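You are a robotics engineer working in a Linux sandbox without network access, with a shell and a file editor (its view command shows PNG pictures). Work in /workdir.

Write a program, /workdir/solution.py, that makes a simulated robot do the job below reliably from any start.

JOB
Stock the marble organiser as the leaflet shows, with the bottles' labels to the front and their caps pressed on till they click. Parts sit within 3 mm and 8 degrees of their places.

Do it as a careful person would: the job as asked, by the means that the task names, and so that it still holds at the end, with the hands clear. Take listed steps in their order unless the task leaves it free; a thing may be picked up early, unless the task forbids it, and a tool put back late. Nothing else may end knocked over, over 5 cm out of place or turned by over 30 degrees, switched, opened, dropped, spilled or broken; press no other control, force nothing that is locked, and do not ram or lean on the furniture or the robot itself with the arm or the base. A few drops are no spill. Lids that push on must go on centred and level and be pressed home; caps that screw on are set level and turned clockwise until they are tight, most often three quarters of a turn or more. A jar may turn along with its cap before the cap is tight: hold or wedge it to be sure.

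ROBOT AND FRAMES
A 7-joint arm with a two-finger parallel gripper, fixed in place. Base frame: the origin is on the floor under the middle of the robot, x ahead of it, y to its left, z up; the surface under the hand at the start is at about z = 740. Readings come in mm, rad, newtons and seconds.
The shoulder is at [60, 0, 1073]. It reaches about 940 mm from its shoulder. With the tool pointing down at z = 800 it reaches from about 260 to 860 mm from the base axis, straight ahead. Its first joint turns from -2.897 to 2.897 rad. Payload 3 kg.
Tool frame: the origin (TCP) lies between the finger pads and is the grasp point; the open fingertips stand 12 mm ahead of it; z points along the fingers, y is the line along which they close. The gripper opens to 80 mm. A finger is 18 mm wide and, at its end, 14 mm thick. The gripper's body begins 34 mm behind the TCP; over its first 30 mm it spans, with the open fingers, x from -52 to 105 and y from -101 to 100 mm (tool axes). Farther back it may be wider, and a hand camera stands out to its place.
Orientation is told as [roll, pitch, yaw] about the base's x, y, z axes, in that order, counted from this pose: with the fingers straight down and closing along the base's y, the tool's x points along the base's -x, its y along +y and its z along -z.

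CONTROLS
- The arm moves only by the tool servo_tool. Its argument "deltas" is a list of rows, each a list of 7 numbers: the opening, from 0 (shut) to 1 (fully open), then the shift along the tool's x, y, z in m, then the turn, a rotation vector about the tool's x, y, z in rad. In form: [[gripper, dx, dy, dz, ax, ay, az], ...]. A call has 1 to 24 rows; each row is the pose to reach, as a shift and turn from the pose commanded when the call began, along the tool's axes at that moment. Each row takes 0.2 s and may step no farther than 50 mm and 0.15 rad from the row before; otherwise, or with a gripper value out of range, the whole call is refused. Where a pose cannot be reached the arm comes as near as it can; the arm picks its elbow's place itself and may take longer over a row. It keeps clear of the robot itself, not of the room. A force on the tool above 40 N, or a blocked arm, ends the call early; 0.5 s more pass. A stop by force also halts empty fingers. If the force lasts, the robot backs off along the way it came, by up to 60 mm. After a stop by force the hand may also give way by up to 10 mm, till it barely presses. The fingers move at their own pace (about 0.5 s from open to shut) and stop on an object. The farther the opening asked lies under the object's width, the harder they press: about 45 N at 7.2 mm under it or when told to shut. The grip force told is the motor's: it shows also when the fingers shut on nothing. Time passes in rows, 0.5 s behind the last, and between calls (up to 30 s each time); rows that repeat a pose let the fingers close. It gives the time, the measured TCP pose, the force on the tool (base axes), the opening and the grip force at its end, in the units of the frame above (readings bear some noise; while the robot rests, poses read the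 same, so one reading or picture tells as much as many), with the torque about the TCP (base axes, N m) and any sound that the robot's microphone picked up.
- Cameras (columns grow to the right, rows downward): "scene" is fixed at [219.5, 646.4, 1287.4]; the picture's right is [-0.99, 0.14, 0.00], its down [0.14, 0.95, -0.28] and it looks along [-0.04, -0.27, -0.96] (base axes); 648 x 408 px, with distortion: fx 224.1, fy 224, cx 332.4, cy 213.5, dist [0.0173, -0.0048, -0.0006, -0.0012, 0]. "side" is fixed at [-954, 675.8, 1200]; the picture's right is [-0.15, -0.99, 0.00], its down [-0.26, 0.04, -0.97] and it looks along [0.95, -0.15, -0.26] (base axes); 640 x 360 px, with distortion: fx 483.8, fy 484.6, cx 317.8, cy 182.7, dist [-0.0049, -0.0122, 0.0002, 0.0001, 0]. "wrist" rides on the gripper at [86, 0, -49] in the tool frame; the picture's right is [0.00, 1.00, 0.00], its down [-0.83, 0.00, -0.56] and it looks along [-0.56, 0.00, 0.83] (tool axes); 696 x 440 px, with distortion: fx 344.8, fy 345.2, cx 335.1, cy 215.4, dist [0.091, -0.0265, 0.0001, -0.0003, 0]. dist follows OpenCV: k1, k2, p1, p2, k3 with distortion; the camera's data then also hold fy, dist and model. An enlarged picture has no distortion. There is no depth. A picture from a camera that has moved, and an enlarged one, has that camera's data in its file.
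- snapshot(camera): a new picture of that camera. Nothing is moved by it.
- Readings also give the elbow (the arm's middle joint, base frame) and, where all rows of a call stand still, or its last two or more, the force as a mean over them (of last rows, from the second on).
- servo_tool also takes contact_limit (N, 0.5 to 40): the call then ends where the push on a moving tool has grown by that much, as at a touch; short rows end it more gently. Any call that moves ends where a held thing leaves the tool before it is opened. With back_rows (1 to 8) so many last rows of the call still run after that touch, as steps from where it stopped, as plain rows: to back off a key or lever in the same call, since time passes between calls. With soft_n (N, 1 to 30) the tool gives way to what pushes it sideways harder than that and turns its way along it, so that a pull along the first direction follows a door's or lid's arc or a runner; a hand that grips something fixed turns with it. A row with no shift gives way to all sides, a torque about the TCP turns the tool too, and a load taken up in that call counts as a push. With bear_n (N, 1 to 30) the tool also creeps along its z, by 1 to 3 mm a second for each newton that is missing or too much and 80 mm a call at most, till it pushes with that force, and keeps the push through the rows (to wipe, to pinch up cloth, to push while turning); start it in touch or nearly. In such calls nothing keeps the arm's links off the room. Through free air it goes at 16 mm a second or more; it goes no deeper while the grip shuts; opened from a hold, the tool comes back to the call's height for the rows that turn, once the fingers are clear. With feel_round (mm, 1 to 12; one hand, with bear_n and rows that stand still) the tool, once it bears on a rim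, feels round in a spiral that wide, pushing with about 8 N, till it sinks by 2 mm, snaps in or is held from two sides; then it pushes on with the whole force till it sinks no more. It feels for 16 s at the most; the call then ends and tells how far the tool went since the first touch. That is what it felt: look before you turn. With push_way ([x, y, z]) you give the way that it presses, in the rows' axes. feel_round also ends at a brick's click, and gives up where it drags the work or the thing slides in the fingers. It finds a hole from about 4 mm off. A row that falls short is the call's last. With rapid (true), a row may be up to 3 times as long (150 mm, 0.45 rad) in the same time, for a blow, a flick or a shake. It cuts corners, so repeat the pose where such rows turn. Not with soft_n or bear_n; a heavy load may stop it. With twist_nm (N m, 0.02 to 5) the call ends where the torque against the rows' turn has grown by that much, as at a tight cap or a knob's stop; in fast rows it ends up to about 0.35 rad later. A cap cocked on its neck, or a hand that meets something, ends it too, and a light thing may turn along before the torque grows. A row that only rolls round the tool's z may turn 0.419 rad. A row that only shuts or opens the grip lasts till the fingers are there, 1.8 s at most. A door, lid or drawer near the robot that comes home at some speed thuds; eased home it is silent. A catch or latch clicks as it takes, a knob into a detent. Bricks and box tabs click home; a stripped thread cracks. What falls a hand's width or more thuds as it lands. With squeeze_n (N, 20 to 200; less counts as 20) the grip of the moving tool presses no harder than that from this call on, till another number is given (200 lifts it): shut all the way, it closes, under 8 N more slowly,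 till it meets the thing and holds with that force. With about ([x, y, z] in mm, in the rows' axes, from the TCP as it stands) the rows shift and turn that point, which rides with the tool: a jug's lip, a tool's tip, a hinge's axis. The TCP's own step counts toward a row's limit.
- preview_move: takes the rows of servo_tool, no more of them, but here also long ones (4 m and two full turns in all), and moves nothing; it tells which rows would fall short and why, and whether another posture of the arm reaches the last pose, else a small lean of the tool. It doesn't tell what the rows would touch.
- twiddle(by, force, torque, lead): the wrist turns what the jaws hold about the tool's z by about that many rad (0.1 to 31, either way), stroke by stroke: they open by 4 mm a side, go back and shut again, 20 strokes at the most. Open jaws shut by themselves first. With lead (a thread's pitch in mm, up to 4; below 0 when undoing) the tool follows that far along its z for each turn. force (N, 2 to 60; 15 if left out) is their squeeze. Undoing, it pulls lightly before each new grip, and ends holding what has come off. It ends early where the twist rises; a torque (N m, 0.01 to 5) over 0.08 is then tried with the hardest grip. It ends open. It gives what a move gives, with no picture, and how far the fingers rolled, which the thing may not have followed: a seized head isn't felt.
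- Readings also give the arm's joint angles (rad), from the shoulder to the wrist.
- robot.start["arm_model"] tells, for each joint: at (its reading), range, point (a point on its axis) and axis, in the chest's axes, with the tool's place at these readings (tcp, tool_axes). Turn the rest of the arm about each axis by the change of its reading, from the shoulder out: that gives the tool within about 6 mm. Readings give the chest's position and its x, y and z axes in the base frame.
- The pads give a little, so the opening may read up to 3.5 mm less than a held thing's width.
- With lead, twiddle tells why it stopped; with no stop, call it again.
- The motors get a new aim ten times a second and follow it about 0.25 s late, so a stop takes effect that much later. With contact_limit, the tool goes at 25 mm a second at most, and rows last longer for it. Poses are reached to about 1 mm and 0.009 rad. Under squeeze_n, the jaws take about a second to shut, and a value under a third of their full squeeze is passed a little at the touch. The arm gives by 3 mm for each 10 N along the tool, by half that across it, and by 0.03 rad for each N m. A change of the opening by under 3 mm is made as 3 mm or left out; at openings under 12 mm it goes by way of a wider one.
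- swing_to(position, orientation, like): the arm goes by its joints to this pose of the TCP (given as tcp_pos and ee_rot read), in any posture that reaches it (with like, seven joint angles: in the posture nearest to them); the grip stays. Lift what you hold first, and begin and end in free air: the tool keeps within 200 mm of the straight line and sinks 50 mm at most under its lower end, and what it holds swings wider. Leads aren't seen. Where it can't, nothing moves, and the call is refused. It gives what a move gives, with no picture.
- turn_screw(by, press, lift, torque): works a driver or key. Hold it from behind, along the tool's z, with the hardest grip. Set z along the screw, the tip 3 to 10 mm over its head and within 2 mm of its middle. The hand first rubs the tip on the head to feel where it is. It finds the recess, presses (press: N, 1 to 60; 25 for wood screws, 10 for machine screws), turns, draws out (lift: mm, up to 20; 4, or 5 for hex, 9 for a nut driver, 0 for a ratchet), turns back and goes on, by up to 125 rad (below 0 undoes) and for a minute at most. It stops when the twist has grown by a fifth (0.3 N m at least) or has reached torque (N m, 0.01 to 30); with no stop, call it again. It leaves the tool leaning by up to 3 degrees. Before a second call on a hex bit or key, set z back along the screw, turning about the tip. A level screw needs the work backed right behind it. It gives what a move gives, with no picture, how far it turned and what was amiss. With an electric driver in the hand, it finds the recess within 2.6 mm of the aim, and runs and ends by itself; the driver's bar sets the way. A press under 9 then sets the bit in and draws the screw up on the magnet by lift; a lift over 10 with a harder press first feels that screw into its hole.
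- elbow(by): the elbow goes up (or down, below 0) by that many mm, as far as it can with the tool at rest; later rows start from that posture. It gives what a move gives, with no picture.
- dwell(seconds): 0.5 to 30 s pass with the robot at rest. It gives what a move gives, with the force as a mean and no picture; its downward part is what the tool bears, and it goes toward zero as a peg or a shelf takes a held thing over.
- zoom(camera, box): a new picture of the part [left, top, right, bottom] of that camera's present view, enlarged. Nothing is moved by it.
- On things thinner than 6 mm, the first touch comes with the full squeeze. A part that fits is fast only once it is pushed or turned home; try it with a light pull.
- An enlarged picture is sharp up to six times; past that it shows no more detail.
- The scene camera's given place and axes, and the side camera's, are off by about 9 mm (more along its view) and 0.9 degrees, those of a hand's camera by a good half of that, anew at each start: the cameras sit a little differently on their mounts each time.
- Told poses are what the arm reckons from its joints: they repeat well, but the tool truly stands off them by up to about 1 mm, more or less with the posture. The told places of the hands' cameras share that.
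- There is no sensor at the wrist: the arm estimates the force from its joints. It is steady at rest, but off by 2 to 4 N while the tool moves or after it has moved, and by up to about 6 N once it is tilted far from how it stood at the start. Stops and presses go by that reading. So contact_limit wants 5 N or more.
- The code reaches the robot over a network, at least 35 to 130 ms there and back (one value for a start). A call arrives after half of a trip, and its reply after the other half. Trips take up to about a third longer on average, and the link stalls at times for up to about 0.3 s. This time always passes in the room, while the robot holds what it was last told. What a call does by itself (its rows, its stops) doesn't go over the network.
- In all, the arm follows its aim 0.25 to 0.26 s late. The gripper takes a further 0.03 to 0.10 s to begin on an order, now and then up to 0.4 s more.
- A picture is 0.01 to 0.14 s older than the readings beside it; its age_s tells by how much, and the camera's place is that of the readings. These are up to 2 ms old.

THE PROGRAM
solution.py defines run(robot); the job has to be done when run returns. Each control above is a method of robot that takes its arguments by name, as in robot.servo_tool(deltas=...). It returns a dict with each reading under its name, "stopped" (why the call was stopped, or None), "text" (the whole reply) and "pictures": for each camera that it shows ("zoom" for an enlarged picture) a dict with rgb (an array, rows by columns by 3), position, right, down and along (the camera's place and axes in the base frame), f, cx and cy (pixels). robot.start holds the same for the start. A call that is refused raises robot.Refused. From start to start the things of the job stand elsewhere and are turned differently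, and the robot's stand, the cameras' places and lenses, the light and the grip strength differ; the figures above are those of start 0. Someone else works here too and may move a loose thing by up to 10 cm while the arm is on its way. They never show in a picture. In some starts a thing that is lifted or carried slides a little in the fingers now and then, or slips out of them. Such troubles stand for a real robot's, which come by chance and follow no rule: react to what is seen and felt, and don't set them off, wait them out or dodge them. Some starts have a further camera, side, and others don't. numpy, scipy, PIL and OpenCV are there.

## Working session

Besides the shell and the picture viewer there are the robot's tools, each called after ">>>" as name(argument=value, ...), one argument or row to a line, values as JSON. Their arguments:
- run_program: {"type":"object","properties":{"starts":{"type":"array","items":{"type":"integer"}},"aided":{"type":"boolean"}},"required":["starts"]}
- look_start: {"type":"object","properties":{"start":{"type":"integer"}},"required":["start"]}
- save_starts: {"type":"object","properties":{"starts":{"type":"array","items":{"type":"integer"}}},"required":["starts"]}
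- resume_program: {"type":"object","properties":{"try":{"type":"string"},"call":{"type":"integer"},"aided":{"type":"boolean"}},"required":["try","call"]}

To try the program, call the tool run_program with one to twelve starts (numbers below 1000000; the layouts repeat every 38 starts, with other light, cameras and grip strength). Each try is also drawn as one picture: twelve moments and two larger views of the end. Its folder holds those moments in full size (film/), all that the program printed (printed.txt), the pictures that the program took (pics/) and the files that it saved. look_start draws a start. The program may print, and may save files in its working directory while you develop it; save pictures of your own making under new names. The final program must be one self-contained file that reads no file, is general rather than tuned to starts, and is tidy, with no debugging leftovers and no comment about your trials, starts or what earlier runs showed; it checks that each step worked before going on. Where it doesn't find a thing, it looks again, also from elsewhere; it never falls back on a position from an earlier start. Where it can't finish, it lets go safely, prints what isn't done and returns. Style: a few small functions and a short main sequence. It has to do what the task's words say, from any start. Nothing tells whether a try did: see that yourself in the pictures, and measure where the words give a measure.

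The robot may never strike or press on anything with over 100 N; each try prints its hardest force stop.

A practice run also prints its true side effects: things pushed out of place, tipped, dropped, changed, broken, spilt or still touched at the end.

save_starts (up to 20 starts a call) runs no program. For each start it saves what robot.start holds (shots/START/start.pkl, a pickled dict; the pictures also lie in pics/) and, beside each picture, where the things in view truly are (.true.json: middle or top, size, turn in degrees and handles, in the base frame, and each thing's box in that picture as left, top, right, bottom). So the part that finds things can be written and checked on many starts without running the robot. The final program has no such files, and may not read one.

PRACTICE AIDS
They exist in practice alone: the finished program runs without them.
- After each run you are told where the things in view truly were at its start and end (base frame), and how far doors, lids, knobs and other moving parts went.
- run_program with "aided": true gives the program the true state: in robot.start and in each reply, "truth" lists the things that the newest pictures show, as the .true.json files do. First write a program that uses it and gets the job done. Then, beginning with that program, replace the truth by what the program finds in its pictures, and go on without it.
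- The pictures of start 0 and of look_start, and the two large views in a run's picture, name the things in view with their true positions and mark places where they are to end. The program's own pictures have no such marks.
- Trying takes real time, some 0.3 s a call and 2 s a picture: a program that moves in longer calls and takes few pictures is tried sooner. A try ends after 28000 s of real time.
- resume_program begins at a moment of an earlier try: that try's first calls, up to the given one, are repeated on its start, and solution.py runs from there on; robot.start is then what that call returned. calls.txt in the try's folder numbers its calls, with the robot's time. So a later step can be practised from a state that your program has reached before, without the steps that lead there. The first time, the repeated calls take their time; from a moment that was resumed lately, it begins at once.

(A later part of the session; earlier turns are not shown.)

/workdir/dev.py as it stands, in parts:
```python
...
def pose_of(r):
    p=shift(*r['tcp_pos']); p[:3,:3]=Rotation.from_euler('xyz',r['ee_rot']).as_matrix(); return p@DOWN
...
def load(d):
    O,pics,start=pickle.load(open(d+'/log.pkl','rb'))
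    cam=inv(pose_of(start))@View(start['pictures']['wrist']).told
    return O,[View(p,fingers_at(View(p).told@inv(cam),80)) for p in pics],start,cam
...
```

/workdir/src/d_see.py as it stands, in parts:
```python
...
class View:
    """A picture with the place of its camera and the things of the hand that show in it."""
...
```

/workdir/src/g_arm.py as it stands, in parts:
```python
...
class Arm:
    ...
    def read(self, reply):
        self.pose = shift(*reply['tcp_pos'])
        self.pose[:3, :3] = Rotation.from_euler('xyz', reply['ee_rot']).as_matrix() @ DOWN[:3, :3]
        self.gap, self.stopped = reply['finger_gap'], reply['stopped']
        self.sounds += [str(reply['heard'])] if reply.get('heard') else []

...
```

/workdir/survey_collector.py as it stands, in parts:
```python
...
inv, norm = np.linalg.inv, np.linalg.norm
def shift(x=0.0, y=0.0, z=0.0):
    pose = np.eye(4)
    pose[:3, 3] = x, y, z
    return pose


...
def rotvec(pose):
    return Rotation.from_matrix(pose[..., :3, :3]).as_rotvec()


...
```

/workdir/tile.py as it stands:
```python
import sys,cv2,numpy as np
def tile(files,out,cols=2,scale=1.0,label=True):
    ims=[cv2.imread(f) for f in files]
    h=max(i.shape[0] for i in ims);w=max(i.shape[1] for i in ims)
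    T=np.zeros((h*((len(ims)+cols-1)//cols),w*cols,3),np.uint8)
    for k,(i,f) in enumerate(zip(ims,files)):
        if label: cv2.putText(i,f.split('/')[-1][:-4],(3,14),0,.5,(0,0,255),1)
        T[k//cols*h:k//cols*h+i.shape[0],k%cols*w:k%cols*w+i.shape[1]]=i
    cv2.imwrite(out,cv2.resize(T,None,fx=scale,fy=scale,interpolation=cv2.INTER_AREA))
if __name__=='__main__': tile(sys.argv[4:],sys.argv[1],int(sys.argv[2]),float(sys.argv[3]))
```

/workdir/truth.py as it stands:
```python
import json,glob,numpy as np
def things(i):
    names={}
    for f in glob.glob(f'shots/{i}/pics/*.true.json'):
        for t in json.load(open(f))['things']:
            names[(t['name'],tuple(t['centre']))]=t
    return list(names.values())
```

```bash
cd /workdir/runs/015_start0; df -h /workdir | tail -1; awk -F'[][ ]' '$2>=36 && $2<=66 || $2>=100 && $2<=124' log.txt | cut -c1-230
```

```text
/dev/vda        252G  2.1G   80G   3% /
[36 t=80 cpu=15]     servo 1 {'squeeze_n': 20} [355.9 424.7 874.9] [   0.2    0.1 -135.1] F [2.6 0.2 1.1] gap 44.1 0.0  
[37 t=85 cpu=15]     swing 0  [127.7 600.6 841.7] [  0.1   0.  110. ] F [ 0.2 -1.2  3.1] gap 44.1 0.0  
[38 t=85 cpu=15]     snapshot wrist
[38 t=85 cpu=15]  align#4 shampoo bottle n=1 s=0.71 d=[-0.3  0.3  0. ] rv[0. 0. 0.] -> [127.8 600.8 740. ] rv[0.  0.  5.1]
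[39 t=88 cpu=15]     servo 13 {'contact_limit': 7} [127.9 600.8 781.7] [  0.1   0.  110.1] F [ 0.1 -1.7  2. ] gap 44.1 0.1  
[40 t=88 cpu=15]     snapshot wrist
[40 t=88 cpu=15]  align#5 shampoo bottle n=2 s=0.73 d=[-0.  -0.4  1. ] rv[0. 0. 0.] -> [127.8 600.4 741. ] rv[0.  0.  5.1]
[40 t=88 cpu=16]   label_turn -> 0.0
[41 t=90 cpu=16]     servo 1 {'squeeze_n': 20} [127.9 600.8 781.8] [  0.1   0.  110. ] F [ 0.2 -1.6  2.1] gap 27.7 16.7  
[42 t=92 cpu=16]     servo 5  [127.7 600.5 841.5] [  0.1   0.  110.1] F [ 1.4 -0.8  0.6] gap 27.7 16.7  
[42 t=92 cpu=16] SET_DOWN shampoo bottle
[43 t=93 cpu=16]     servo 2  [127.7 600.2 884.4] [  0.1   0.  110. ] F [ 0.8 -0.4  1.3] gap 27.7 16.5  
[44 t=94 cpu=16]     swing 0  [294.3 560.5 884.3] [-0.1 -0.1 60.2] F [-1.8  0.5  1.1] gap 27.7 17.0  
[45 t=95 cpu=16]     servo 3  [293.7 560.7 831.1] [-0.1 -0.1 59.9] F [-1.2  0.2  1.4] gap 27.7 16.8  
[46 t=95 cpu=16]     snapshot wrist
[46 t=95 cpu=16]  align#6 shampoo bottle n=1 s=0.64 d=[ 1.7 -1.9  0.5] rv[ 0.  -5.8  0. ] -> [296.5 561.6 790. ] rv[  6.   -0.9 -45. ]
[46 t=95 cpu=16]  align#7 organiser n=1 s=0.74 d=[-0.4 -0.3  0.5] rv[0. 0. 0.] -> [341.3 410.4 740.5] rv[  0.    0.  -44.9]
[46 t=95 cpu=16] SINK
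[47 t=97 cpu=16]     servo 2  [292.  562.5 817.1] [ 0.   5.8 59.9] F [-0.3 -1.7  1.9] gap 27.7 17.0  
[48 t=98 cpu=16]     servo 4 {'contact_limit': 7} [292.3 563.5 801.1] [ 0.1  5.7 59.9] F [-0.3 -0.2  0.8] gap 27.7 17.2  
[49 t=101 cpu=16]     servo 12 {'contact_limit': 6} [292.3 563.  789. ] [ 0.1  5.7 59.9] F [ 0.  -0.2  3.3] gap 27.7 17.1 STOP stopped in row 12: the force on the tool changed by as much as was asked; the commanded pose now lies o
[49 t=101 cpu=16]   sink -> True
[50 t=102 cpu=16]     servo 1 {'squeeze_n': 20} [292.3 563.  789. ] [ 0.1  5.7 59.9] F [0.2 0.4 2.7] gap 35.7 0.2  
[51 t=104 cpu=16]     servo 7  [291.8 562.6 849.1] [ 0.1  5.7 59.9] F [0.8 0.5 0.2] gap 35.7 0.0  
[51 t=104 cpu=16] IN_PLACE shampoo bottle
[52 t=105 cpu=16]     servo 1 {'squeeze_n': 20} [291.9 562.6 849. ] [ 0.1  5.8 59.9] F [0.8 0.4 0.3] gap 80.0 0.0  
[53 t=107 cpu=16]     swing 0  [271.5 556.8 889.4] [0.  0.  9.9] F [-0.5  0.5  2.2] gap 80.0 0.1  
[54 t=107 cpu=16]     snapshot wrist
[55 t=110 cpu=16]     swing 0  [289.3 538.6 889. ] [ 0.   0.1 80.1] F [-0.6  0.3  1. ] gap 80.0 0.0  
[56 t=110 cpu=16]     snapshot wrist
[56 t=110 cpu=16]  align#8 shampoo bottle n=2 s=0.64 d=[ 0.3 -0.1 -2.5] rv[ 0.5 -0.1  0. ] -> [293.  560.1 745.3] rv[  0.5  -0.3 -45. ]
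[56 t=110 cpu=16]   label_turn -> 0.0
[56 t=110 cpu=16]   in_place -> True
[56 t=110 cpu=16]   stock -> True
[56 t=110 cpu=16] STOCK conditioner bottle
[56 t=110 cpu=17]   choose -> staged=False grasp [ 0.  0. 42.] rpy[ 0.  0. 30.] open 44 target [-92.  72.   6.] rv[0. 0. 0.]
[56 t=110 cpu=17] TAKE conditioner bottle
[57 t=113 cpu=17]     servo 1 {'squeeze_n': 20} [289.8 538.7 889.5] [ 0.   0.1 80.1] F [-0.4  0.7  1. ] gap 44.1 0.0  
[58 t=115 cpu=17]     swing 0  [280.6 635.5 841.4] [ 0.1  0.  75.3] F [ 0.8 -1.5  2.1] gap 44.1 0.1  
[59 t=115 cpu=17]     snapshot wrist
[59 t=115 cpu=17]  align#9 conditioner bottle n=1 s=0.73 d=[0.3 0.4 0. ] rv[0. 0. 0.] -> [281.5 635.9 740. ] rv[ 0.   0.  45.1]
[60 t=118 cpu=17]     servo 13 {'contact_limit': 7} [281.1 635.5 781.8] [ 0.1 -0.1 75.3] F [ 0.9 -1.   3.2] gap 44.1 0.0  
[61 t=118 cpu=17]     snapshot wrist
[61 t=118 cpu=17]  align#10 conditioner bottle n=2 s=0.75 d=[-0.5 -0.1  0.7] rv[0. 0. 0.] -> [281.2 635.5 740.7] rv[ 0.   0.  45.1]
[61 t=118 cpu=17]   label_turn -> 2.0
[62 t=120 cpu=17]     servo 1 {'squeeze_n': 20} [281.  635.4 781.9] [ 0.1 -0.1 74.9] F [ 1.  -1.4  3.5] gap 27.7 17.3  
[63 t=122 cpu=17]     servo 5  [281.5 635.5 834.1] [ 0.2  0.  74.8] F [-0.1 -0.4  1.5] gap 12.0 0.1 STOP stopped in row 5: the held thing left the tool; the commanded pose is now the measured one 
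[63 t=122 cpu=17] RECOVER conditioner bottle
[64 t=123 cpu=17]     servo 1 {'squeeze_n': 20} [281.5 635.8 834.2] [ 0.2  0.1 74.8] F [-0.8 -0.7  1.3] gap 40.1 0.1  
[65 t=125 cpu=17]     servo 6  [281.6 635.  894.1] [ 0.2  0.1 74.8] F [ 0.4 -0.6  0.7] gap 40.1 0.0  
[65 t=125 cpu=17] SEARCH conditioner bottle
[66 t=126 cpu=17]     servo 1 {'squeeze_n': 20} [281.6 635.1 894.1] [ 0.2  0.1 74.8] F [ 0.4 -0.5  0.7] gap 80.0 0.1  
[100 t=180 cpu=20]     snapshot wrist
[100 t=180 cpu=20]  align#17 conditioner bottle n=2 s=0.50 d=[ 0.3 -0.2  0.4] rv[-0.  0.  0.] -> [328.1 526.8 746.1] rv[  0.8  -0.2 -55.1]
[100 t=180 cpu=20]   label_turn -> -2.0
[101 t=182 cpu=20]     servo 1 {'squeeze_n': 20} [327.2 526.4 787.6] [ -0.4  -0.3 110.2] F [-2.3 -2.1  2.9] gap 27.9 17.1  
[102 t=184 cpu=20]     servo 6  [327.5 526.7 847.8] [ -0.5  -0.2 110.2] F [-0.1 -1.   1.2] gap 27.9 16.9  
[102 t=184 cpu=20] SET_DOWN conditioner bottle
[103 t=185 cpu=20]     swing 0  [327.3 526.2 832.4] [ -0.2   0.  122.3] F [-1.1  0.5  1.2] gap 27.9 17.6  
[104 t=185 cpu=20]     snapshot wrist
[104 t=185 cpu=20]  align#18 conditioner bottle n=1 s=0.75 d=[-0.3 -0.5 -1.5] rv[-0.  2.  0.] -> [328.5 525.3 792.4] rv[ -1.1  -1.8 -45. ]
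[104 t=185 cpu=20]  align#19 organiser n=1 s=0.73 d=[-0.3 -0.1  0.4] rv[ 0.   0.  -0.1] -> [341.6 410.5 740.4] rv[  0.   0. -45.]
[104 t=185 cpu=20] SINK
[105 t=186 cpu=20]     servo 2  [326.6 526.4 816.5] [ -0.1  -1.8 122.3] F [1.2 2.1 1.1] gap 27.9 17.5  
[106 t=188 cpu=20]     servo 4 {'contact_limit': 7} [326.3 526.3 800.2] [ -0.1  -1.8 122.3] F [0.5 1.  1.2] gap 27.9 17.0  
[107 t=191 cpu=20]     servo 12 {'contact_limit': 6} [326.7 526.  787.2] [ -0.1  -1.8 122.3] F [ 0.5 -0.7  3.2] gap 27.9 17.4 STOP stopped in row 12: the force on the tool changed by as much as was asked; the commanded pose now li
[107 t=191 cpu=20]   sink -> True
[108 t=192 cpu=20]     servo 1 {'squeeze_n': 20} [326.9 526.  787.2] [  0.3  -2.1 122.3] F [0.7 0.1 2. ] gap 35.9 0.0  
[109 t=194 cpu=20]     servo 7  [327.2 526.  847. ] [  0.3  -2.1 122.3] F [-0.2  0.1 -0.2] gap 35.9 0.1  
[109 t=194 cpu=20] IN_PLACE conditioner bottle
[110 t=195 cpu=20]     servo 1 {'squeeze_n': 20} [327.2 526.1 846.9] [  0.3  -2.1 122.3] F [-0.2  0.2 -0.1] gap 80.0 0.1  
[111 t=199 cpu=20]     swing 0  [305.9 522.8 889.9] [ 0.   0.  10.1] F [ 2.3 -1.7 -0.1] gap 80.0 0.0  
[112 t=199 cpu=20]     snapshot wrist
[113 t=201 cpu=21]     swing 0  [323.8 504.5 889.4] [ 0.1  0.1 80. ] F [-0.5  1.6  1.4] gap 80.0 0.1  
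[114 t=201 cpu=21]     snapshot wrist
[114 t=201 cpu=21]  align#20 conditioner bottle n=2 s=0.71 d=[-0.6  0.7 -1.7] rv[ 0.6  0.3 -0. ] -> [327.3 527.1 745.6] rv[  0.6  -0.3 -45. ]
[114 t=201 cpu=21]   label_turn -> 14.0
[114 t=201 cpu=21]   in_place -> False
[114 t=201 cpu=21]   choose -> staged=False grasp [ 0.  0. 42.] rpy[  0.   0. 150.] open 44 target [-92.  72.   6.] rv[0. 0. 0.]
[114 t=201 cpu=21] TAKE conditioner bottle
[115 t=204 cpu=21]     servo 1 {'squeeze_n': 20} [323.9 504.5 889.6] [ 0.1  0.1 79.9] F [-0.6  1.6  1.4] gap 44.5 0.0  
[116 t=206 cpu=21]     swing 0  [326.7 526.6 847.5] [ -0.7   0.1 119.2] F [1.1 0.4 1.3] gap 44.5 0.1  
[117 t=206 cpu=21]     snapshot wrist
[117 t=206 cpu=21]  align#21 conditioner bottle n=1 s=0.58 d=[ 0.6  0.  -0. ] rv[ 0. -0.  0.] -> [327.9 526.8 745.6] rv[  0.6  -0.3 -31. ]
[118 t=210 cpu=21]     servo 13 {'contact_limit': 7} [327.3 526.8 787.5] [ -0.7   0.1 119.1] F [-1.   0.7  3. ] gap 44.5 0.0  
[119 t=210 cpu=21]     snapshot wrist
[119 t=210 cpu=21]  align#22 conditioner bottle n=2 s=0.52 d=[ 0.1 -0.3  0.3] rv[-0. -0. -0.] -> [327.7 526.5 745.8] rv[  0.6  -0.3 -31. ]
[119 t=210 cpu=21]   label_turn -> -6.0
[120 t=211 cpu=21]     servo 1 {'squeeze_n': 20} [327.  526.6 787.5] [ -0.7   0.1 119.1] F [-1.1  0.3  2.7] gap 27.7 17.5  
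[121 t=213 cpu=21]     servo 5  [326.6 526.6 835.4] [ -0.6  -0.3 119.1] F [ 0.3 -1.4  0.6] gap 12.7 0.1 STOP stopped in row 5: the held thing left the tool; the commanded pose is now the measured one 
[121 t=213 cpu=21] RECOVER conditioner bottle
[122 t=214 cpu=21]     servo 1 {'squeeze_n': 20} [326.7 526.6 835.3] [ -0.6  -0.3 119.1] F [ 0.7 -1.8  1.2] gap 39.5 0.1  
[123 t=216 cpu=21]     servo 6  [327.  526.1 895.7] [ -0.6  -0.3 119.1] F [ 0.5 -1.  -0.5] gap 39.5 0.1  
[123 t=216 cpu=21] SEARCH conditioner bottle
[124 t=217 cpu=21]     servo 1 {'squeeze_n': 20} [326.3 526.2 895.9] [ -0.6  -0.3 119.1] F [ 0.4 -0.8 -0.2] gap 79.4 0.0  
```

```bash
cd /workdir/runs/015_start0; grep -v '\]     ' log.txt | grep -v 'spot ->\|label_turn' | awk -F'[][ ]' '$2>=240' | cut -c1-170 | sed 's/ cpu=[0-9]*//' | grep -v 'SINK\|SET_DOWN\|IN_PLACE\|stock ->\|STOCK' | head -150
```

```text
[241 t=479]  align#23 bath gel bottle n=1 s=0.70 d=[-0.3  0.1  0. ] rv[0. 0. 0.] -> [ -1.6 734.4 740. ] rv[  0.   0. -67.]
[243 t=484]  align#24 bath gel bottle n=2 s=0.80 d=[ 0.4 -0.7  1.2] rv[0. 0. 0.] -> [ -2.1 733.8 741.2] rv[  0.   0. -67.]
[249 t=492]  align#25 bath gel bottle n=1 s=0.65 d=[ 4.3 -1.6  1.2] rv[ 0.  -5.7  0. ] -> [362.8 491.5 790.1] rv[  5.9   1.  -45. ]
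[249 t=492]  align#26 organiser n=1 s=0.60 d=[-0.1 -0.5 -0. ] rv[0.  0.  0.1] -> [341.3 410.1 740. ] rv[  0.    0.  -44.9]
[252 t=498]   sink -> True
[259 t=507]  align#27 bath gel bottle n=2 s=0.72 d=[ 0.  -0.1 -2.1] rv[0.5 0.1 0. ] -> [361.5 491.9 745.3] rv[  0.5  -0.3 -45. ]
[259 t=507]   in_place -> True
[259 t=507]   choose -> staged=False grasp [ 0.  0. 42.] rpy[0. 0. 0.] open 44 target [ 4. 72.  6.] rv[0. 0. 0.]
[259 t=507] TAKE lotion bottle
[262 t=512]  align#28 lotion bottle n=1 s=0.71 d=[0.4 0.5 0. ] rv[0. 0. 0.] -> [190.2 574.8 740. ] rv[ 0.  0. 47.]
[264 t=516]  align#29 lotion bottle n=2 s=0.79 d=[-0.7 -0.1  1. ] rv[0. 0. 0.] -> [189.8 574.2 741. ] rv[ 0.  0. 47.]
[270 t=524]  align#30 lotion bottle n=1 s=0.64 d=[ 0.2  1.3 -0.2] rv[-0.   0.1  0. ] -> [396.2 459.4 791.4] rv[  0.    0.1 -45. ]
[270 t=524]  align#31 organiser n=1 s=0.57 d=[-0.7  0.   0.5] rv[0. 0. 0.] -> [341.4 410.9 740.5] rv[  0.    0.  -44.9]
[273 t=530]   sink -> True
[280 t=539]  align#32 lotion bottle n=2 s=0.70 d=[ 0.7  1.8 -1.7] rv[ 0.7 -0.  -0. ] -> [396.2 459.4 745.3] rv[  0.6  -0.3 -45. ]
[280 t=539]   in_place -> True
[280 t=539]   choose -> staged=False grasp [ 0.  0. 15.] rpy[  0.   0. 135.] open 37 target [ 0.  0. 58.] rv[  0.   0. -30.]
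[280 t=539] TAKE cap
[283 t=545]  align#33 cap n=1 s=0.77 d=[ 0.3 -0.9  0. ] rv[ 0.  0. -0.] -> [ -5.7 624.3 740. ] rv[  0.   0. -45.]
[285 t=549]  align#34 cap n=2 s=0.76 d=[-1.2  0.8 -1.5] rv[ 0.  0. -0.] -> [ -6.  625.7 738.5] rv[  0.   0. -45.]
[289 t=555]  align#35 cap n=1 s=0.46 d=[-0.5 -1.2 -0.5] rv[-0.   3.9 -0. ] -> [292.  558.3 847.2] rv[ -3.6  -0.8 -74.9]
[289 t=555]  align#36 shampoo bottle n=1 s=0.64 d=[ 0.1 -0.3  0.4] rv[0. 0. 0.] -> [292.8 559.8 745.7] rv[  0.5  -0.3 -45. ]
[292 t=562]   sink -> True
[294 t=564] PRESS cap
[299 t=573]   press -> True
[304 t=580]  align#37 cap n=2 s=0.76 d=[-0.2  1.6 -3.3] rv[ 2.5  0.1 -0. ] -> [293.9 560.7 802.6] rv[  2.6  -1.9 -74.9]
[304 t=580]   in_place -> True
[304 t=580]   choose -> staged=False grasp [ 0.  0. 15.] rpy[  0.   0. 135.] open 37 target [ 0.  0. 58.] rv[0. 0. 0.]
[304 t=580] TAKE cap
[307 t=586]  align#38 cap n=1 s=0.73 d=[ 0.7 -0.7  0. ] rv[ 0.  0. -0.] -> [-12.7 553.7 740. ] rv[  0.   0. -45.]
[309 t=590]  align#39 cap n=2 s=0.77 d=[-1.1  0.8 -1.1] rv[ 0.  0. -0.] -> [-12.9 555.  738.9] rv[  0.   0. -45.]
[314 t=597]  align#40 cap n=1 s=0.42 d=[ 0.  -1.3 -1.1] rv[ 0.   3.4 -0. ] -> [361.6 490.7 849.5] rv[ -2.7  -1.6 -48.9]
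[314 t=597]  align#41 bath gel bottle n=1 s=0.64 d=[ 0.3 -0.4  0.4] rv[ 0. -0.  0.] -> [361.4 491.4 745.7] rv[  0.5  -0.2 -49. ]
[317 t=603]   sink -> True
[319 t=606] PRESS cap
[324 t=615]   press -> True
[329 t=621]  align#42 cap n=2 s=0.78 d=[-0.   2.  -3.1] rv[2.1 0.3 0. ] -> [361.8 492.4 802.6] rv[  2.4  -0.7 -48.8]
[329 t=621]   in_place -> True
[329 t=621]   choose -> staged=False grasp [ 0.  0. 15.] rpy[  0.   0. 135.] open 37 target [ 0.  0. 58.] rv[  0.   0. -45.]
[329 t=621] TAKE cap
[332 t=626]  align#43 cap n=1 s=0.77 d=[ 0.  -0.9  0. ] rv[ 0.  0. -0.] -> [ 82.  654.9 740. ] rv[  0.   0. -45.]
[334 t=631]  align#44 cap n=2 s=0.75 d=[-0.5  0.7 -1.1] rv[ 0.  0. -0.] -> [ 82.1 655.8 738.9] rv[  0.   0. -45.]
[339 t=638]  align#45 cap n=1 s=0.67 d=[-2.9 -1.1  0.5] rv[-0.  -2.2 -0. ] -> [398.5 460.2 848. ] rv[  2.9  -0.1 -94.2]
[339 t=638]  align#46 lotion bottle n=1 s=0.62 d=[-0.2  0.3  0.1] rv[-0. -0. -0.] -> [396.3 459.8 745.5] rv[  0.6  -0.2 -49. ]
[342 t=643]   sink -> True
[344 t=647] PRESS cap
[349 t=656]   press -> True
[354 t=663]  align#47 cap n=2 s=0.80 d=[ 0.2  0.6 -0.9] rv[ 1.2  0.8 -0. ] -> [396.6 459.6 802.5] rv[  2.5  -0.2 -94.1]
[354 t=663]   in_place -> True
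[354 t=663]   choose -> staged=False grasp [ 0.  0. 64.] rpy[ 0.  0. 75.] open 70 target [62. 66.  6.] rv[ 0.  0. 60.]
[354 t=663] TAKE glass
[357 t=667]  align#48 glass n=1 s=0.49 d=[-0.1 -0.7  0. ] rv[ 0.  0. -0.] -> [690.9 339.  740. ] rv[  0.   0. -45.]
[359 t=670]  align#49 glass n=2 s=0.64 d=[-0.2  0.2 -0.3] rv[ 0.  0. -0.] -> [690.9 339.3 739.7] rv[  0.   0. -45.]
[363 t=676]  align#50 glass n=1 s=0.68 d=[-1.9 -1.9  5.2] rv[ 0.   2.1 -0. ] -> [433.7 412.7 786.1] rv[-2.1  0.5 14.8]
[363 t=676]  align#51 organiser n=1 s=0.78 d=[ 0.3 -0.5  0.6] rv[0.  0.  0.1] -> [341.6 409.8 740.6] rv[  0.    0.  -44.8]
[366 t=681]   sink -> False
[369 t=684]  align#52 glass n=1 s=0.80 d=[ 2.5 -0.4 -3.7] rv[-0. -1. -0.] -> [432.6 411.4 795.2] rv[ 0.8 -0.3 15.4]
[369 t=684]  align#53 organiser n=1 s=0.79 d=[ 0.1 -0.1  0.2] rv[0. 0. 0.] -> [341.8 410.2 740.2] rv[  0.    0.  -44.9]
[372 t=690]   sink -> True
[379 t=699]  align#54 glass n=2 s=0.78 d=[ 0.6 -0.8  0.5] rv[ 0.1 -0.5 -0. ] -> [433.4 412.9 744.9] rv[ 0.2 -0.6 15. ]
[379 t=699]   in_place -> True
[379 t=699]   choose -> staged=False grasp [ 0.  0. 64.] rpy[ 0.  0. 75.] open 70 target [132.  66.   6.] rv[  0.   0. -45.]
[379 t=699] TAKE glass
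[382 t=703]  align#55 glass n=1 s=0.71 d=[-0.2 -0.5  0. ] rv[ 0.  0. -0.] -> [470.3 232.4 740. ] rv[  0.   0. -45.]
[384 t=706]  align#56 glass n=2 s=0.71 d=[-0.1  0.3 -0.3] rv[ 0.  0. -0.] -> [470.5 232.7 739.7] rv[  0.   0. -45.]
[388 t=712]  align#57 glass n=1 s=0.80 d=[-1.3  0.7 -0.1] rv[ 0.   0.4 -0. ] -> [483.  364.2 791.2] rv[ -0.3   0.3 -89.7]
[388 t=712]  align#58 organiser n=1 s=0.72 d=[ 1.1 -0.5  0.1] rv[0.  0.  0.1] -> [342.2 409.2 740.1] rv[  0.    0.  -44.8]
[391 t=718]   sink -> True
[398 t=726]  align#59 glass n=2 s=0.51 d=[ 1.1 -1.4 -2.9] rv[-2.9 -2.8 -0. ] -> [481.1 361.9 742.6] rv[ -4.4  -0.  -89.7]
[398 t=726]   in_place -> False
[398 t=726]   choose -> staged=False grasp [ 0.  0. 64.] rpy[ 0.  0. 75.] open 70 target [132.  66.   6.] rv[  0.   0. -45.]
[398 t=726] TAKE glass
[401 t=731]  align#60 glass n=1 s=0.43 d=[ 1.1  1.9 -0. ] rv[0. 0. 0.] -> [483.  360.8 742.5] rv[ -4.4  -0.  -89.7]
[403 t=734]  align#61 glass n=2 s=0.38 d=[ 0.  -0.   0.3] rv[0. 0. 0.] -> [483.  360.8 742.8] rv[ -4.4  -0.  -89.7]
[407 t=739]  align#62 glass n=1 s=0.47 d=[-0.9  1.4  1. ] rv[-0.  -0.1  0. ] -> [483.3 364.2 789.9] rv[ -0.1  -0.1 -89.8]
[407 t=739]  align#63 organiser n=1 s=0.73 d=[ 0.9 -1.3  0.2] rv[0.  0.  0.3] -> [341.6 408.8 740.2] rv[  0.    0.  -44.7]
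[410 t=745]   sink -> True
[417 t=753]  align#64 glass n=2 s=0.50 d=[ 0.9 -2.5 -0.4] rv[-2.9 -2.8 -0. ] -> [479.6 361.8 743. ] rv[ -4.5  -0.1 -89.8]
[417 t=753]   in_place -> False
[417 t=753]   choose -> staged=False grasp [ 0.  0. 64.] rpy[ 0.  0. 75.] open 70 target [132.  66.   6.] rv[  0.   0. -45.]
[417 t=753] TAKE glass
[420 t=758]  align#65 glass n=1 s=0.37 d=[ 2.   3.6 -0. ] rv[-0.  0.  0.] -> [483.2 359.8 742.9] rv[ -4.5  -0.1 -89.8]
[420 t=758] RECOVER glass
[422 t=761] SEARCH glass
[456 t=828] RECOVER glass
[458 t=834] SEARCH glass
[483 t=885] RECOVER glass
[485 t=892] SEARCH glass
[510 t=941] RECOVER glass
[512 t=947] SEARCH glass
[537 t=998] RECOVER glass
[539 t=1005] SEARCH glass
[564 t=1056]   choose -> staged=False grasp [-30.8   0.   36. ] rpy[0. 0. 0.] open 36 target [-76.   16.8   9.1] rv[  0.  -10.8 179.7]
[564 t=1056] TAKE dental kit
[568 t=1067]  align#66 dental kit n=1 s=0.74 d=[-0.4  0.4  0. ] rv[ 0.  0. -0.] -> [323.2 770.6 740. ] rv[  0.    0.  124.6]
[570 t=1070]  align#67 dental kit n=2 s=0.85 d=[ 0.7  0.2 -1.7] rv[ 0.   0.  -0.1] -> [322.7 771.1 738.3] rv[  0.    0.  124.6]
[576 t=1080]  align#68 dental kit n=1 s=0.75 d=[-1.4 -0.9  3.7] rv[-0.   1.5 -0. ] -> [300.6 477.5 790.1] rv[ -5.   -7.4 134.7]
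[576 t=1080]  align#69 organiser n=1 s=0.63 d=[-0.2  0.2  0.8] rv[0.  0.  0.1] -> [341.8 410.6 740.8] rv[  0.    0.  -44.8]
[579 t=1085]   sink -> True
[586 t=1096]  align#70 dental kit n=2 s=0.79 d=[-1.2 -0.1 -4.8] rv[ 5.3  0.3 -0.5] -> [300.4 475.9 744.7] rv[ -1.   -1.9 134.9]
[586 t=1096]   in_place -> True
[586 t=1096]   choose -> staged=False grasp [ 0.  0. 34.] rpy[0. 0. 0.] open 30 target [-76.  -25.5   7.8] rv[  0.   -6.3 179.9]
[586 t=1096] TAKE comb
[589 t=1103]  align#71 comb n=1 s=0.75 d=[-0.3 -0.   0. ] rv[0.  0.  0.1] -> [156.7 757.1 740. ] rv[ 0.   0.  -6.8]
[591 t=1106]  align#72 comb n=2 s=0.90 d=[ 0.3  0.1 -2.7] rv[ 0.   0.  -0.1] -> [157.  757.2 737.3] rv[ 0.   0.  -6.9]
[597 t=1117]  align#73 comb n=1 s=0.83 d=[ 3.1 -1.2  0.3] rv[ 0.   0.3 -0. ] -> [273.3 444.8 792.4] rv[ -2.1  -4.5 134.6]
[597 t=1117]  align#74 organiser n=1 s=0.73 d=[ 0.5 -0.1  1.1] rv[0. 0. 0.] -> [342.1 410.  741.1] rv[  0.    0.  -44.9]
[600 t=1122]   sink -> True
[607 t=1133]  align#75 comb n=2 s=0.81 d=[-0.5 -0.1 -4.4] rv[ 3.4  0.1 -0.1] -> [270.3 445.7 744.6] rv[ -0.5  -0.5 135.1]
[607 t=1133]   in_place -> True
[607 t=1133]   choose -> staged=False grasp [ 0.  0. 40.] rpy[0. 0. 0.] open 34 target [-122.  -70.    6.] rv[  0.   0. 180.]
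[607 t=1133] TAKE shower cap
[610 t=1139]  align#76 shower cap n=1 s=0.84 d=[-0.7 -0.5  0. ] rv[ 0.   0.  -0.1] -> [590.7 159.8 740. ] rv[  0.    0.  -26.9]
[612 t=1142]  align#77 shower cap n=2 s=0.85 d=[ 0.9 -0.1 -1.4] rv[0.  0.  0.2] -> [591.5 159.3 738.6] rv[  0.    0.  -26.7]
[618 t=1152]  align#78 shower cap n=1 s=0.82 d=[ 1.8 -0.9  1. ] rv[-0.   1.3 -0. ] -> [208.3 445.9 789.5] rv[ -1.4   0.8 134.9]
[618 t=1152]  align#79 organiser n=1 s=0.76 d=[-1.8 -0.6  0. ] rv[ 0.  0. -0.] -> [340.2 411.2 740. ] rv[  0.   0. -45.]
[621 t=1158]   sink -> True
[628 t=1168]  align#80 shower cap n=2 s=0.81 d=[-1.3 -0.7  0.7] rv[-0.3 -0.3  0.1] -> [205.6 447.2 744.4] rv[  0.1  -0.3 135.1]
[628 t=1168]   in_place -> True
[628 t=1168]   choose -> staged=False grasp [ 0.  0. 34.] rpy[0. 0. 0.] open 34 target [-38. -70.   6.] rv[  0.   0. 180.]
[628 t=1168] TAKE sewing kit
[631 t=1175]  align#81 sewing kit n=1 s=0.89 d=[-1.3  0.2  0. ] rv[ 0.   0.  -0.3] -> [474.4  96.6 740. ] rv[ 0.   0.  33.8]
[631 t=1175]   strays -> ['card']
[631 t=1175] RECOVER sewing kit
[633 t=1178] SEARCH sewing kit
[667 t=1246]   choose -> staged=False grasp [ 0.  0. 34.] rpy[0. 0. 0.] open 34 target [-38. -70.   6.] rv[  0.   0. 180.]
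[667 t=1246] TAKE sewing kit
[670 t=1255]  align#82 sewing kit n=1 s=0.83 d=[-1.2 -0.2  0. ] rv[ 0.   0.  -0.1] -> [474.5  96.5 740. ] rv[ 0.   0.  33.9]
[670 t=1255]   strays -> ['card']
[670 t=1255] RECOVER sewing kit
[672 t=1258] SEARCH sewing kit
[706 t=1327]   choose -> staged=False grasp [ 0.  0. 34.] rpy[0. 0. 0.] open 34 target [-38. -70.   6.] rv[  0.   0. 180.]
[706 t=1327] TAKE sewing kit
[709 t=1335]  align#83 sewing kit n=1 s=0.82 d=[-1.3 -0.   0. ] rv[ 0.   0.  -0.2] -> [474.4  96.5 740. ] rv[ 0.   0.  33.8]
[711 t=1338]  align#84 sewing kit n=2 s=0.91 d=[ 0.8  0.1 -1.2] rv[ 0.   0.  -0.2] -> [475.   97.  738.8] rv[ 0.   0.  33.7]
[717 t=1348]  align#85 sewing kit n=1 s=0.79 d=[ 1.2 -1.3  1.9] rv[-0.   1.4  0. ] -> [267.5 387.2 789.2] rv[ -1.9   0.6 134.9]
[717 t=1348]  align#86 organiser n=1 s=0.64 d=[-0.1 -0.2  0.6] rv[0.  0.  0.1] -> [341.6 410.3 740.6] rv[  0.    0.  -44.9]
[720 t=1354]   sink -> True
[727 t=1364]  align#87 sewing kit n=2 s=0.89 d=[-0.9 -0.1 -0.5] rv[-0.1 -0.6  0.5] -> [265.8 387.7 744.7] rv[  0.5  -0.5 135.5]
[727 t=1364]   in_place -> True
[727 t=1364]   choose -> staged=False grasp [ 0.  0. 46.] rpy[0. 0. 0.] open 19 target [98.  4.  6.] rv[0. 0. 0.]
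[727 t=1364] TAKE card
[730 t=1371]  align#88 card n=1 s=0.90 d=[-1.2 -0.2  0. ] rv[ 0.   0.  -0.4] -> [634.8 102.  744. ] rv[ 0.  0. 45.]
[732 t=1376]  align#89 card n=2 s=0.92 d=[ 0.5  0.1 -1.1] rv[ 0.  0. -0.] -> [635.  102.3 742.9] rv[ 0.  0. 45.]
[736 t=1383]  align#90 card n=1 s=0.74 d=[-2.   1.3 -3.9] rv[-0.  -0.1 -0. ] -> [416.4 343.3 794.9] rv[ -0.2   0.1 -44.8]
[736 t=1383]  align#91 organiser n=1 s=0.56 d=[-0.1 -0.3  0.6] rv[ 0.   0.  -0.2] -> [341.6 410.3 740.6] rv[  0.    0.  -45.1]
[739 t=1387]   sink -> False
[742 t=1390]  align#92 card n=1 s=0.56 d=[ 0.6 -0.2  1.9] rv[-0.   4.3 -0. ] -> [410.3 346.2 789. ] rv[  1.6   4.2 -45.3]
[742 t=1390]  align#93 organiser n=1 s=0.56 d=[-0.3 -0.2  0.4] rv[ 0.   0.  -0.1] -> [341.5 410.4 740.4] rv[  0.    0.  -45.1]
[746 t=1398]   sink -> True
```

```bash
cd /workdir/runs/015_start0; python3 ../../tile.py ../../v/a.png 2 0.72 a006.jpg a025.jpg a030.jpg a035.jpg
```

```text
(no output)
```

View /workdir/v/a.png

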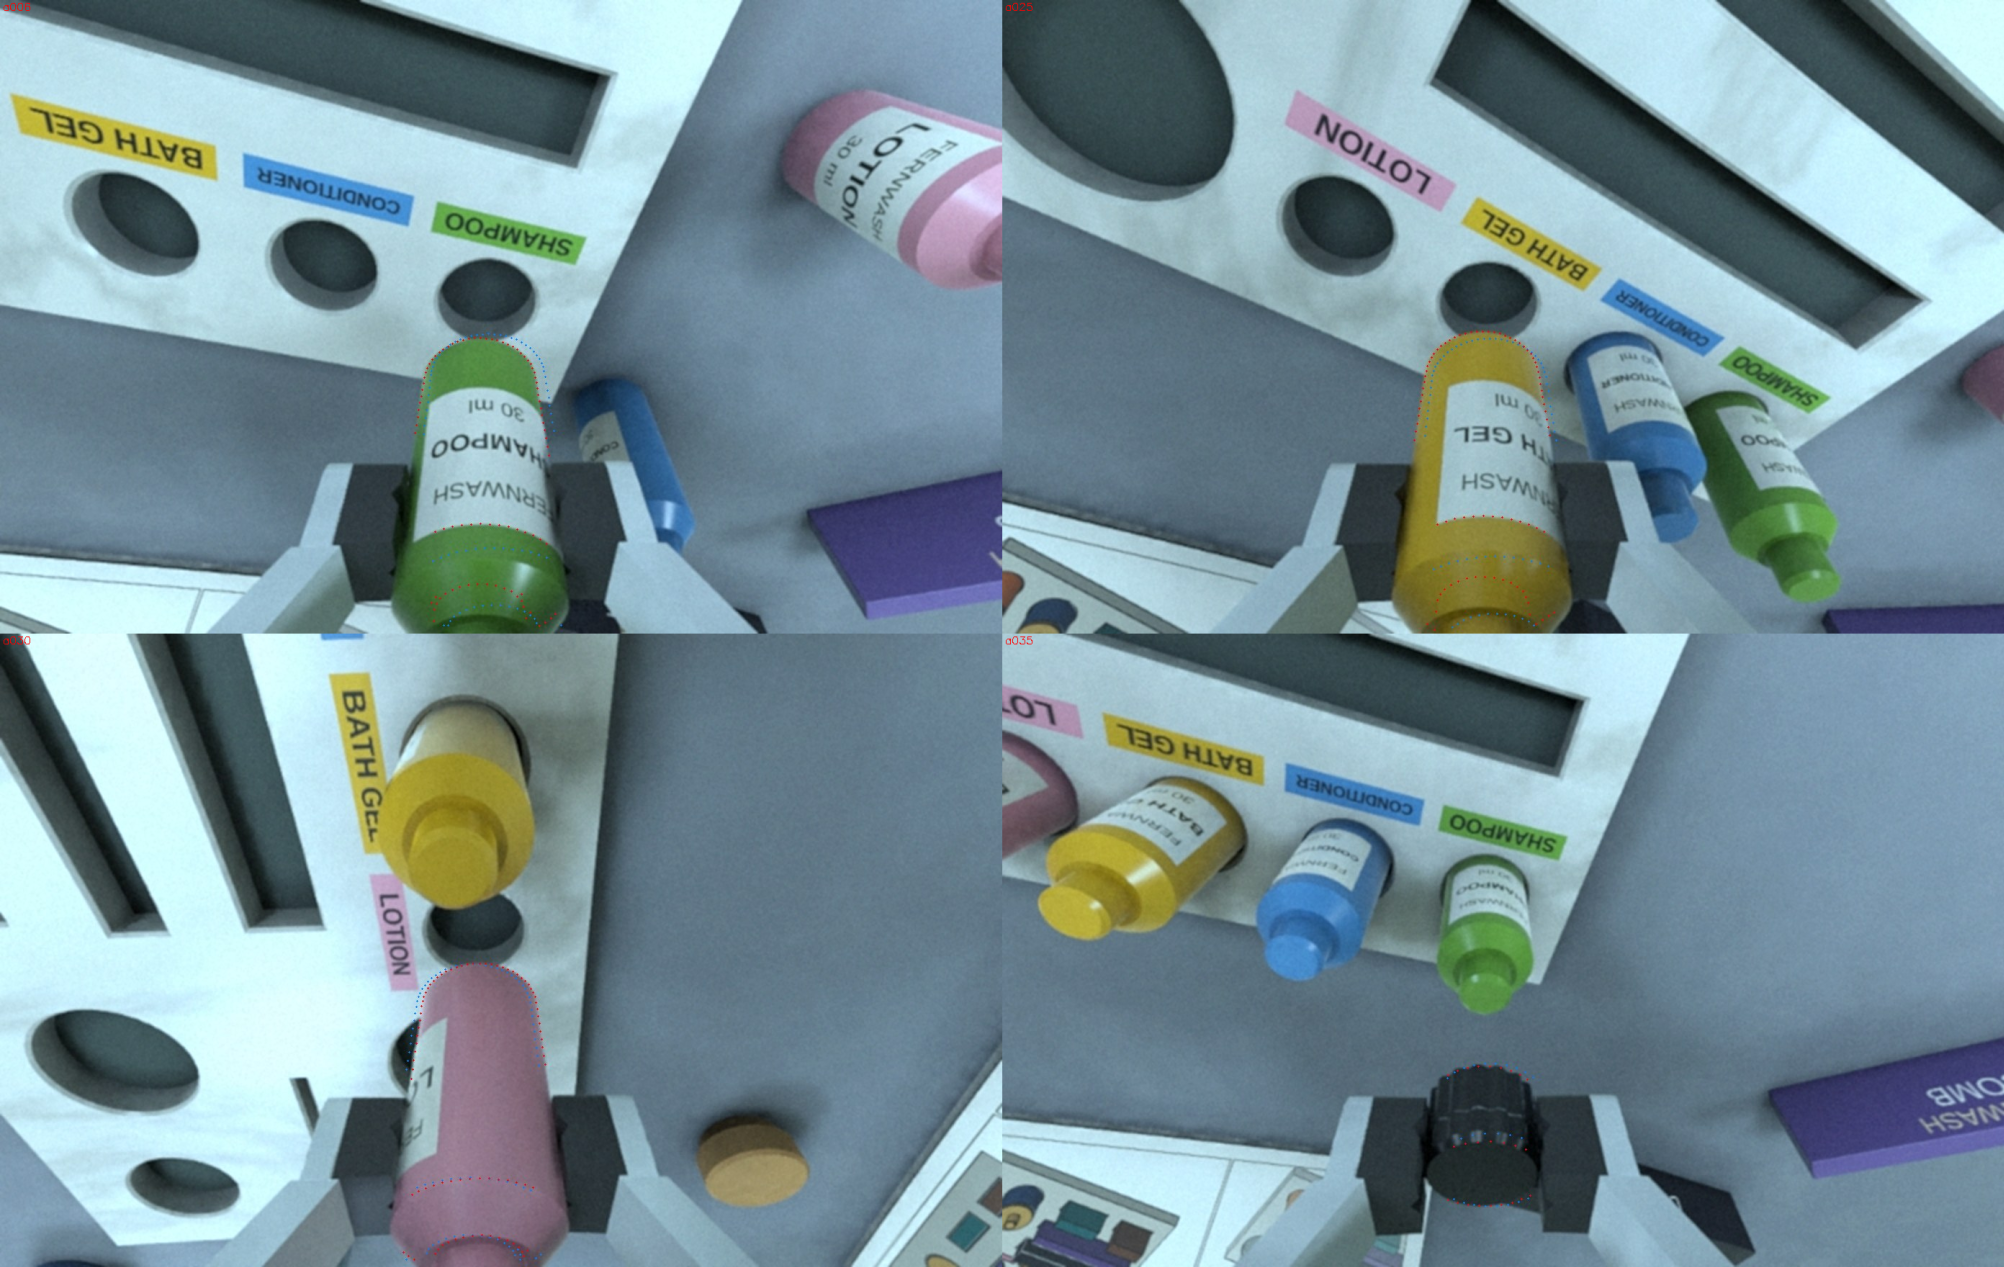

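```bash
cd /workdir/runs/015_start0; ls pics | head -8; ls pics | wc -l; cat pics/$(ls pics | grep wrist.json | sed -n 20p); echo; head -c 1500 calls.txt; sed -n 44,47p calls.txt | cut -c1-600
```

```text
000_scene.json
000_scene.png
000_side.json
000_side.png
000_wrist.json
000_wrist.png
002_scene.json
002_scene.png
792
{"position": [252.6, 486.2, 880.1], "right": [-0.8643, 0.5029, -0.0033], "down": [0.4142, 0.7155, 0.5626], "along": [0.2853, 0.4849, -0.8268], "f": 344.8, "cx": 335.1, "cy": 215.4, "fy": 345.2, "dist": [0.091, -0.0265, 0.0001, -0.0003, 0], "model": "radial", "age_s": 0.027}
1 1.0 s servo_tool
2 1.1 s snapshot
3 3.7 s servo_tool
4 6.0 s swing_to
5 6.1 s snapshot
6 8.8 s swing_to
7 8.9 s snapshot
8 13.1 s swing_to
9 13.2 s snapshot
10 16.1 s swing_to
11 16.2 s snapshot
12 19.1 s swing_to
13 19.2 s snapshot
14 26.3 s swing_to
15 26.4 s snapshot
16 34.0 s swing_to
17 34.1 s snapshot
18 36.5 s swing_to
19 36.6 s snapshot
20 39.6 s swing_to
21 39.7 s snapshot
22 47.1 s swing_to
23 47.2 s snapshot
24 50.0 s swing_to
25 50.2 s snapshot
26 53.7 s swing_to
27 53.8 s snapshot
28 67.0 s swing_to
29 67.0 s snapshot
30 70.3 s swing_to
31 70.5 s snapshot
32 73.7 s swing_to
33 73.8 s snapshot
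34 76.9 s swing_to
35 77.0 s snapshot
36 80.4 s servo_tool
37 84.6 s swing_to
38 84.7 s snapshot
39 88.0 s servo_tool
40 88.1 s snapshot
41 89.9 s servo_tool
42 91.5 s servo_tool
43 92.6 s servo_tool
44 94.2 s swing_to
45 95.4 s servo_tool
46 95.5 s snapshot
47 96.7 s servo_tool
48 98.1 s servo_tool
49 101.1 s servo_tool
50 102.1 s servo_tool
51 104.1 s servo_tool
52 105.3 s servo_tool
53 107.4 s swing_to
54 107.5 s snapshot
55 110.2 s swing_to
56 110.3 s snapshot
57 113.4 s servo_tool
58 114.9 s swing_to
59 115.0 s snapshot
60 118.3 s servo_tool
61 118.4 s snapshot
62 120.3 s servo_tool
63 121.9 s servo_tool
64 122.9 s servo_tool
65 124.7 s servo_tool
66 125.7 s servo_tool
67 129.2 s swing_to
68 129.3 s snapshot
69 132.1 s swing_to
70 132.2 s snapshot
71 135.6 s swing_to
72 135.7 s snapshot
73 138.7 s swing_to
74 138.8 s snapshot
75 141.9 s servo_tool
76 146.5 s swing_to
44 94.2 s swing_to
45 95.4 s servo_tool
46 95.5 s snapshot
47 96.7 s servo_tool
```

```bash
cd /workdir; cat > t9.py <<'EOF'
from dev import *
import json,re
d=sys.argv[1]
last=None; out=[]
for l in open(d+'/log.txt'):
    m=re.match(r'\[(\d+) t=.*?\]     (servo|swing) (\d+) (\{.*?\})? *\[(.*?)\] \[(.*?)\]',l)
    if m: last=(m[2],m[3],np.array(m[5].split(),float),np.radians(np.array(m[6].split(),float)))
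    m=re.match(r'\[(\d+) t=.*?\]     snapshot wrist',l)
    if m and last:
        j=json.load(open(f'{d}/pics/{int(m[1]):03d}_wrist.json'))
        told=shift(*j['position']); told[:3,:3]=Rotation.from_matrix(np.c_[j['right'],j['down'],j['along']]).as_matrix()
        rel=inv(pose_of({'tcp_pos':last[2],'ee_rot':last[3]}))@told
        out.append(np.r_[int(m[1]),last[0]=='servo',rel[:3,3],np.degrees(rotvec(rel)),j['age_s']])
out=np.array(out); print(out[:30]); print(out.std(0)); print(out.mean(0))
EOF
python3 t9.py runs/015_start0
```

```text
Traceback (most recent call last):
  File "/workdir/t9.py", line 10, in <module>
    j=json.load(open(f'{d}/pics/{int(m[1]):03d}_wrist.json'))
                ~~~~^^^^^^^^^^^^^^^^^^^^^^^^^^^^^^^^^^^^^^^^
FileNotFoundError: [Errno 2] No such file or directory: 'runs/015_start0/pics/007_wrist.json'
```

```bash
cd /workdir; ls runs/015_start0/pics | grep png | head -30 | tr '\n' ' '; sed -i "s|j=json.load(open(f'{d}/pics/{int(m\[1\]):03d}_wrist.json'))|j=json.load(open(files.pop(0)))|; s|^last=None; out=\[\]|last=None; out=[]; files=sorted(glob.glob(d+'/pics/*_wrist.json'),key=lambda f:int(f.split('/')[-1].split('_')[0]))[1:]|" t9.py; python3 t9.py runs/015_start0
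```

```text
000_scene.png 000_side.png 000_wrist.png 002_scene.png 005_wrist.png 008_wrist.png 010_wrist.png 013_wrist.png 015_wrist.png 018_wrist.png 021_wrist.png 023_wrist.png 026_wrist.png 029_wrist.png 031_wrist.png 034_wrist.png 037_wrist.png 039_wrist.png 042_wrist.png 044_wrist.png 048_wrist.png 051_wrist.png 058_wrist.png 068_wrist.png 070_wrist.png 074_wrist.png 076_wrist.png 085_wrist.png 087_wrist.png 089_wrist.png [[  5.     0.    84.66  -1.37 -48.75 -26.81 -26.83  87.18   0.03]
 [  7.     0.    84.92  -1.4  -48.5  -26.73 -26.9   87.08   0.03]
 [  9.     0.    87.61  -1.14 -48.6  -26.81 -26.79  87.13   0.02]
 [ 11.     0.    87.95  -1.47 -48.36 -26.78 -26.76  87.13   0.04]
 [ 13.     0.    87.1    1.51 -48.55 -26.87 -26.75  87.23   0.03]
 [ 15.     0.    84.33   1.16 -48.2  -26.85 -26.93  87.12   0.03]
 [ 17.     0.    87.25   1.38 -48.45 -26.85 -26.72  87.21   0.04]
 [ 19.     0.    87.13  -1.13 -48.45 -26.76 -26.9   87.27   0.05]
 [ 21.     0.    87.45   1.13 -48.75 -26.83 -26.74  87.12   0.03]
 [ 23.     0.    84.35   1.18 -48.45 -26.83 -26.87  87.07   0.05]
 [ 25.     0.    84.63   1.27 -48.75 -26.78 -26.85  87.06   0.02]
 [ 27.     0.    84.79  -1.45 -48.21 -26.77 -26.89  87.07   0.03]
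 [ 29.     0.    84.57   1.31 -48.6  -26.8  -26.92  87.13   0.04]
 [ 31.     0.    84.61  -1.54 -48.5  -26.73 -26.85  87.1    0.03]
 [ 33.     0.    87.49  -1.38 -48.55 -26.73 -26.81  87.15   0.04]
 [ 35.     0.    87.13   1.51 -48.64 -26.82 -26.8   87.16   0.03]
 [ 38.     0.    86.57  -1.82 -48.7  -26.74 -26.79  87.09   0.03]
 [ 40.     1.    86.54  -1.58 -48.6  -26.72 -26.84  87.15   0.03]
 [ 46.     1.    84.98  -1.89 -49.15 -26.65 -26.83  87.15   0.03]
 [ 54.     0.    84.44  -0.49 -48.4  -26.73 -26.83  87.01   0.03]
 [ 56.     0.    85.94  -1.89 -48.35 -26.77 -26.8   87.06   0.03]
 [ 59.     0.    85.74  -2.15 -48.5  -26.76 -26.86  87.06   0.05]
 [ 61.     1.    85.27  -1.63 -48.55 -26.72 -26.83  87.08   0.05]
 [ 68.     0.    84.39   0.79 -48.59 -26.81 -26.85  87.08   0.04]
 [ 70.     0.    84.87  -1.48 -49.05 -26.79 -26.91  87.05   0.03]
 [ 72.     0.    87.47  -1.3  -48.4  -26.8  -26.76  87.12   0.04]
 [ 74.     0.    87.21   1.5  -48.66 -26.79 -26.77  87.22   0.04]
 [ 77.     0.    85.71  -1.62 -48.   -26.75 -26.86  87.24   0.05]
 [ 79.     1.    85.62  -2.06 -48.5  -26.79 -26.8   87.06   0.04]
 [ 85.     1.    84.32   0.24 -48.55 -26.76 -26.87  87.08   0.04]]
[326.85   0.28   1.32   1.31   0.22   0.06   0.06   0.05   0.01]
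[572.24   0.08  85.72  -0.32 -48.53 -26.77 -26.82  87.12   0.04]
```

```bash
cd /workdir; cat >> t9.py <<'EOF'
EOF
python3 - <<'EOF'
s=open('/workdir/t9.py').read()
s=s.replace("        out.append(","        T=pose_of({'tcp_pos':last[2],'ee_rot':last[3]}); A.append(np.c_[T[:3,:3],np.eye(3)]); B.append(told[:3,3]-T[:3,3])\n        out.append(").replace("last=None;","A=[];B=[];last=None;")
s=s[:s.index("out=np.array(out)")]+"""A=np.vstack(A);B=np.hstack(B);x=np.linalg.lstsq(A,B,rcond=None)[0];r=(A@x-B).reshape(-1,3);print(x,r.std(0),abs(r).max(0))
"""
open('/workdir/t9.py','w').write(s)
EOF
python3 t9.py runs/015_start0; python3 - <<'EOF'
import pickle,numpy as np
exec(open('/workdir/dev.py').read())
for i in (0,1,2,3,4,5,11,15):
    s=pickle.load(open(f'/workdir/shots/{i}/start.pkl','rb'))
    print(i,(inv(pose_of(s))@View(s['pictures']['wrist']).told)[:3,3], s['ee_rot'])
EOF
```

```text
[ 85.98   0.02 -47.74   1.88  -0.13   0.79] [0.2  0.19 0.22] [1.03 0.8  1.28]
0 [ 84.1    0.17 -48.67] [0.0, -0.002, 0.002]
1 [ 86.1    2.   -48.43] [0.0, 0.002, 0.0]
2 [ 85.3   1.3 -48.7] [0.0, 0.0, 0.0]
3 [ 86.6    1.07 -48.5 ] [0.0, 0.0, 0.002]
4 [ 87.     1.07 -48.5 ] [0.0, 0.0, 0.002]
5 [ 87.1   0.1 -48.6] [0.0, 0.0, 0.0]
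11 [ 86.8    1.27 -48.7 ] [0.0, 0.0, 0.002]
15 [ 85.1  -1.6 -48.5] [0.0, 0.0, 0.0]
```

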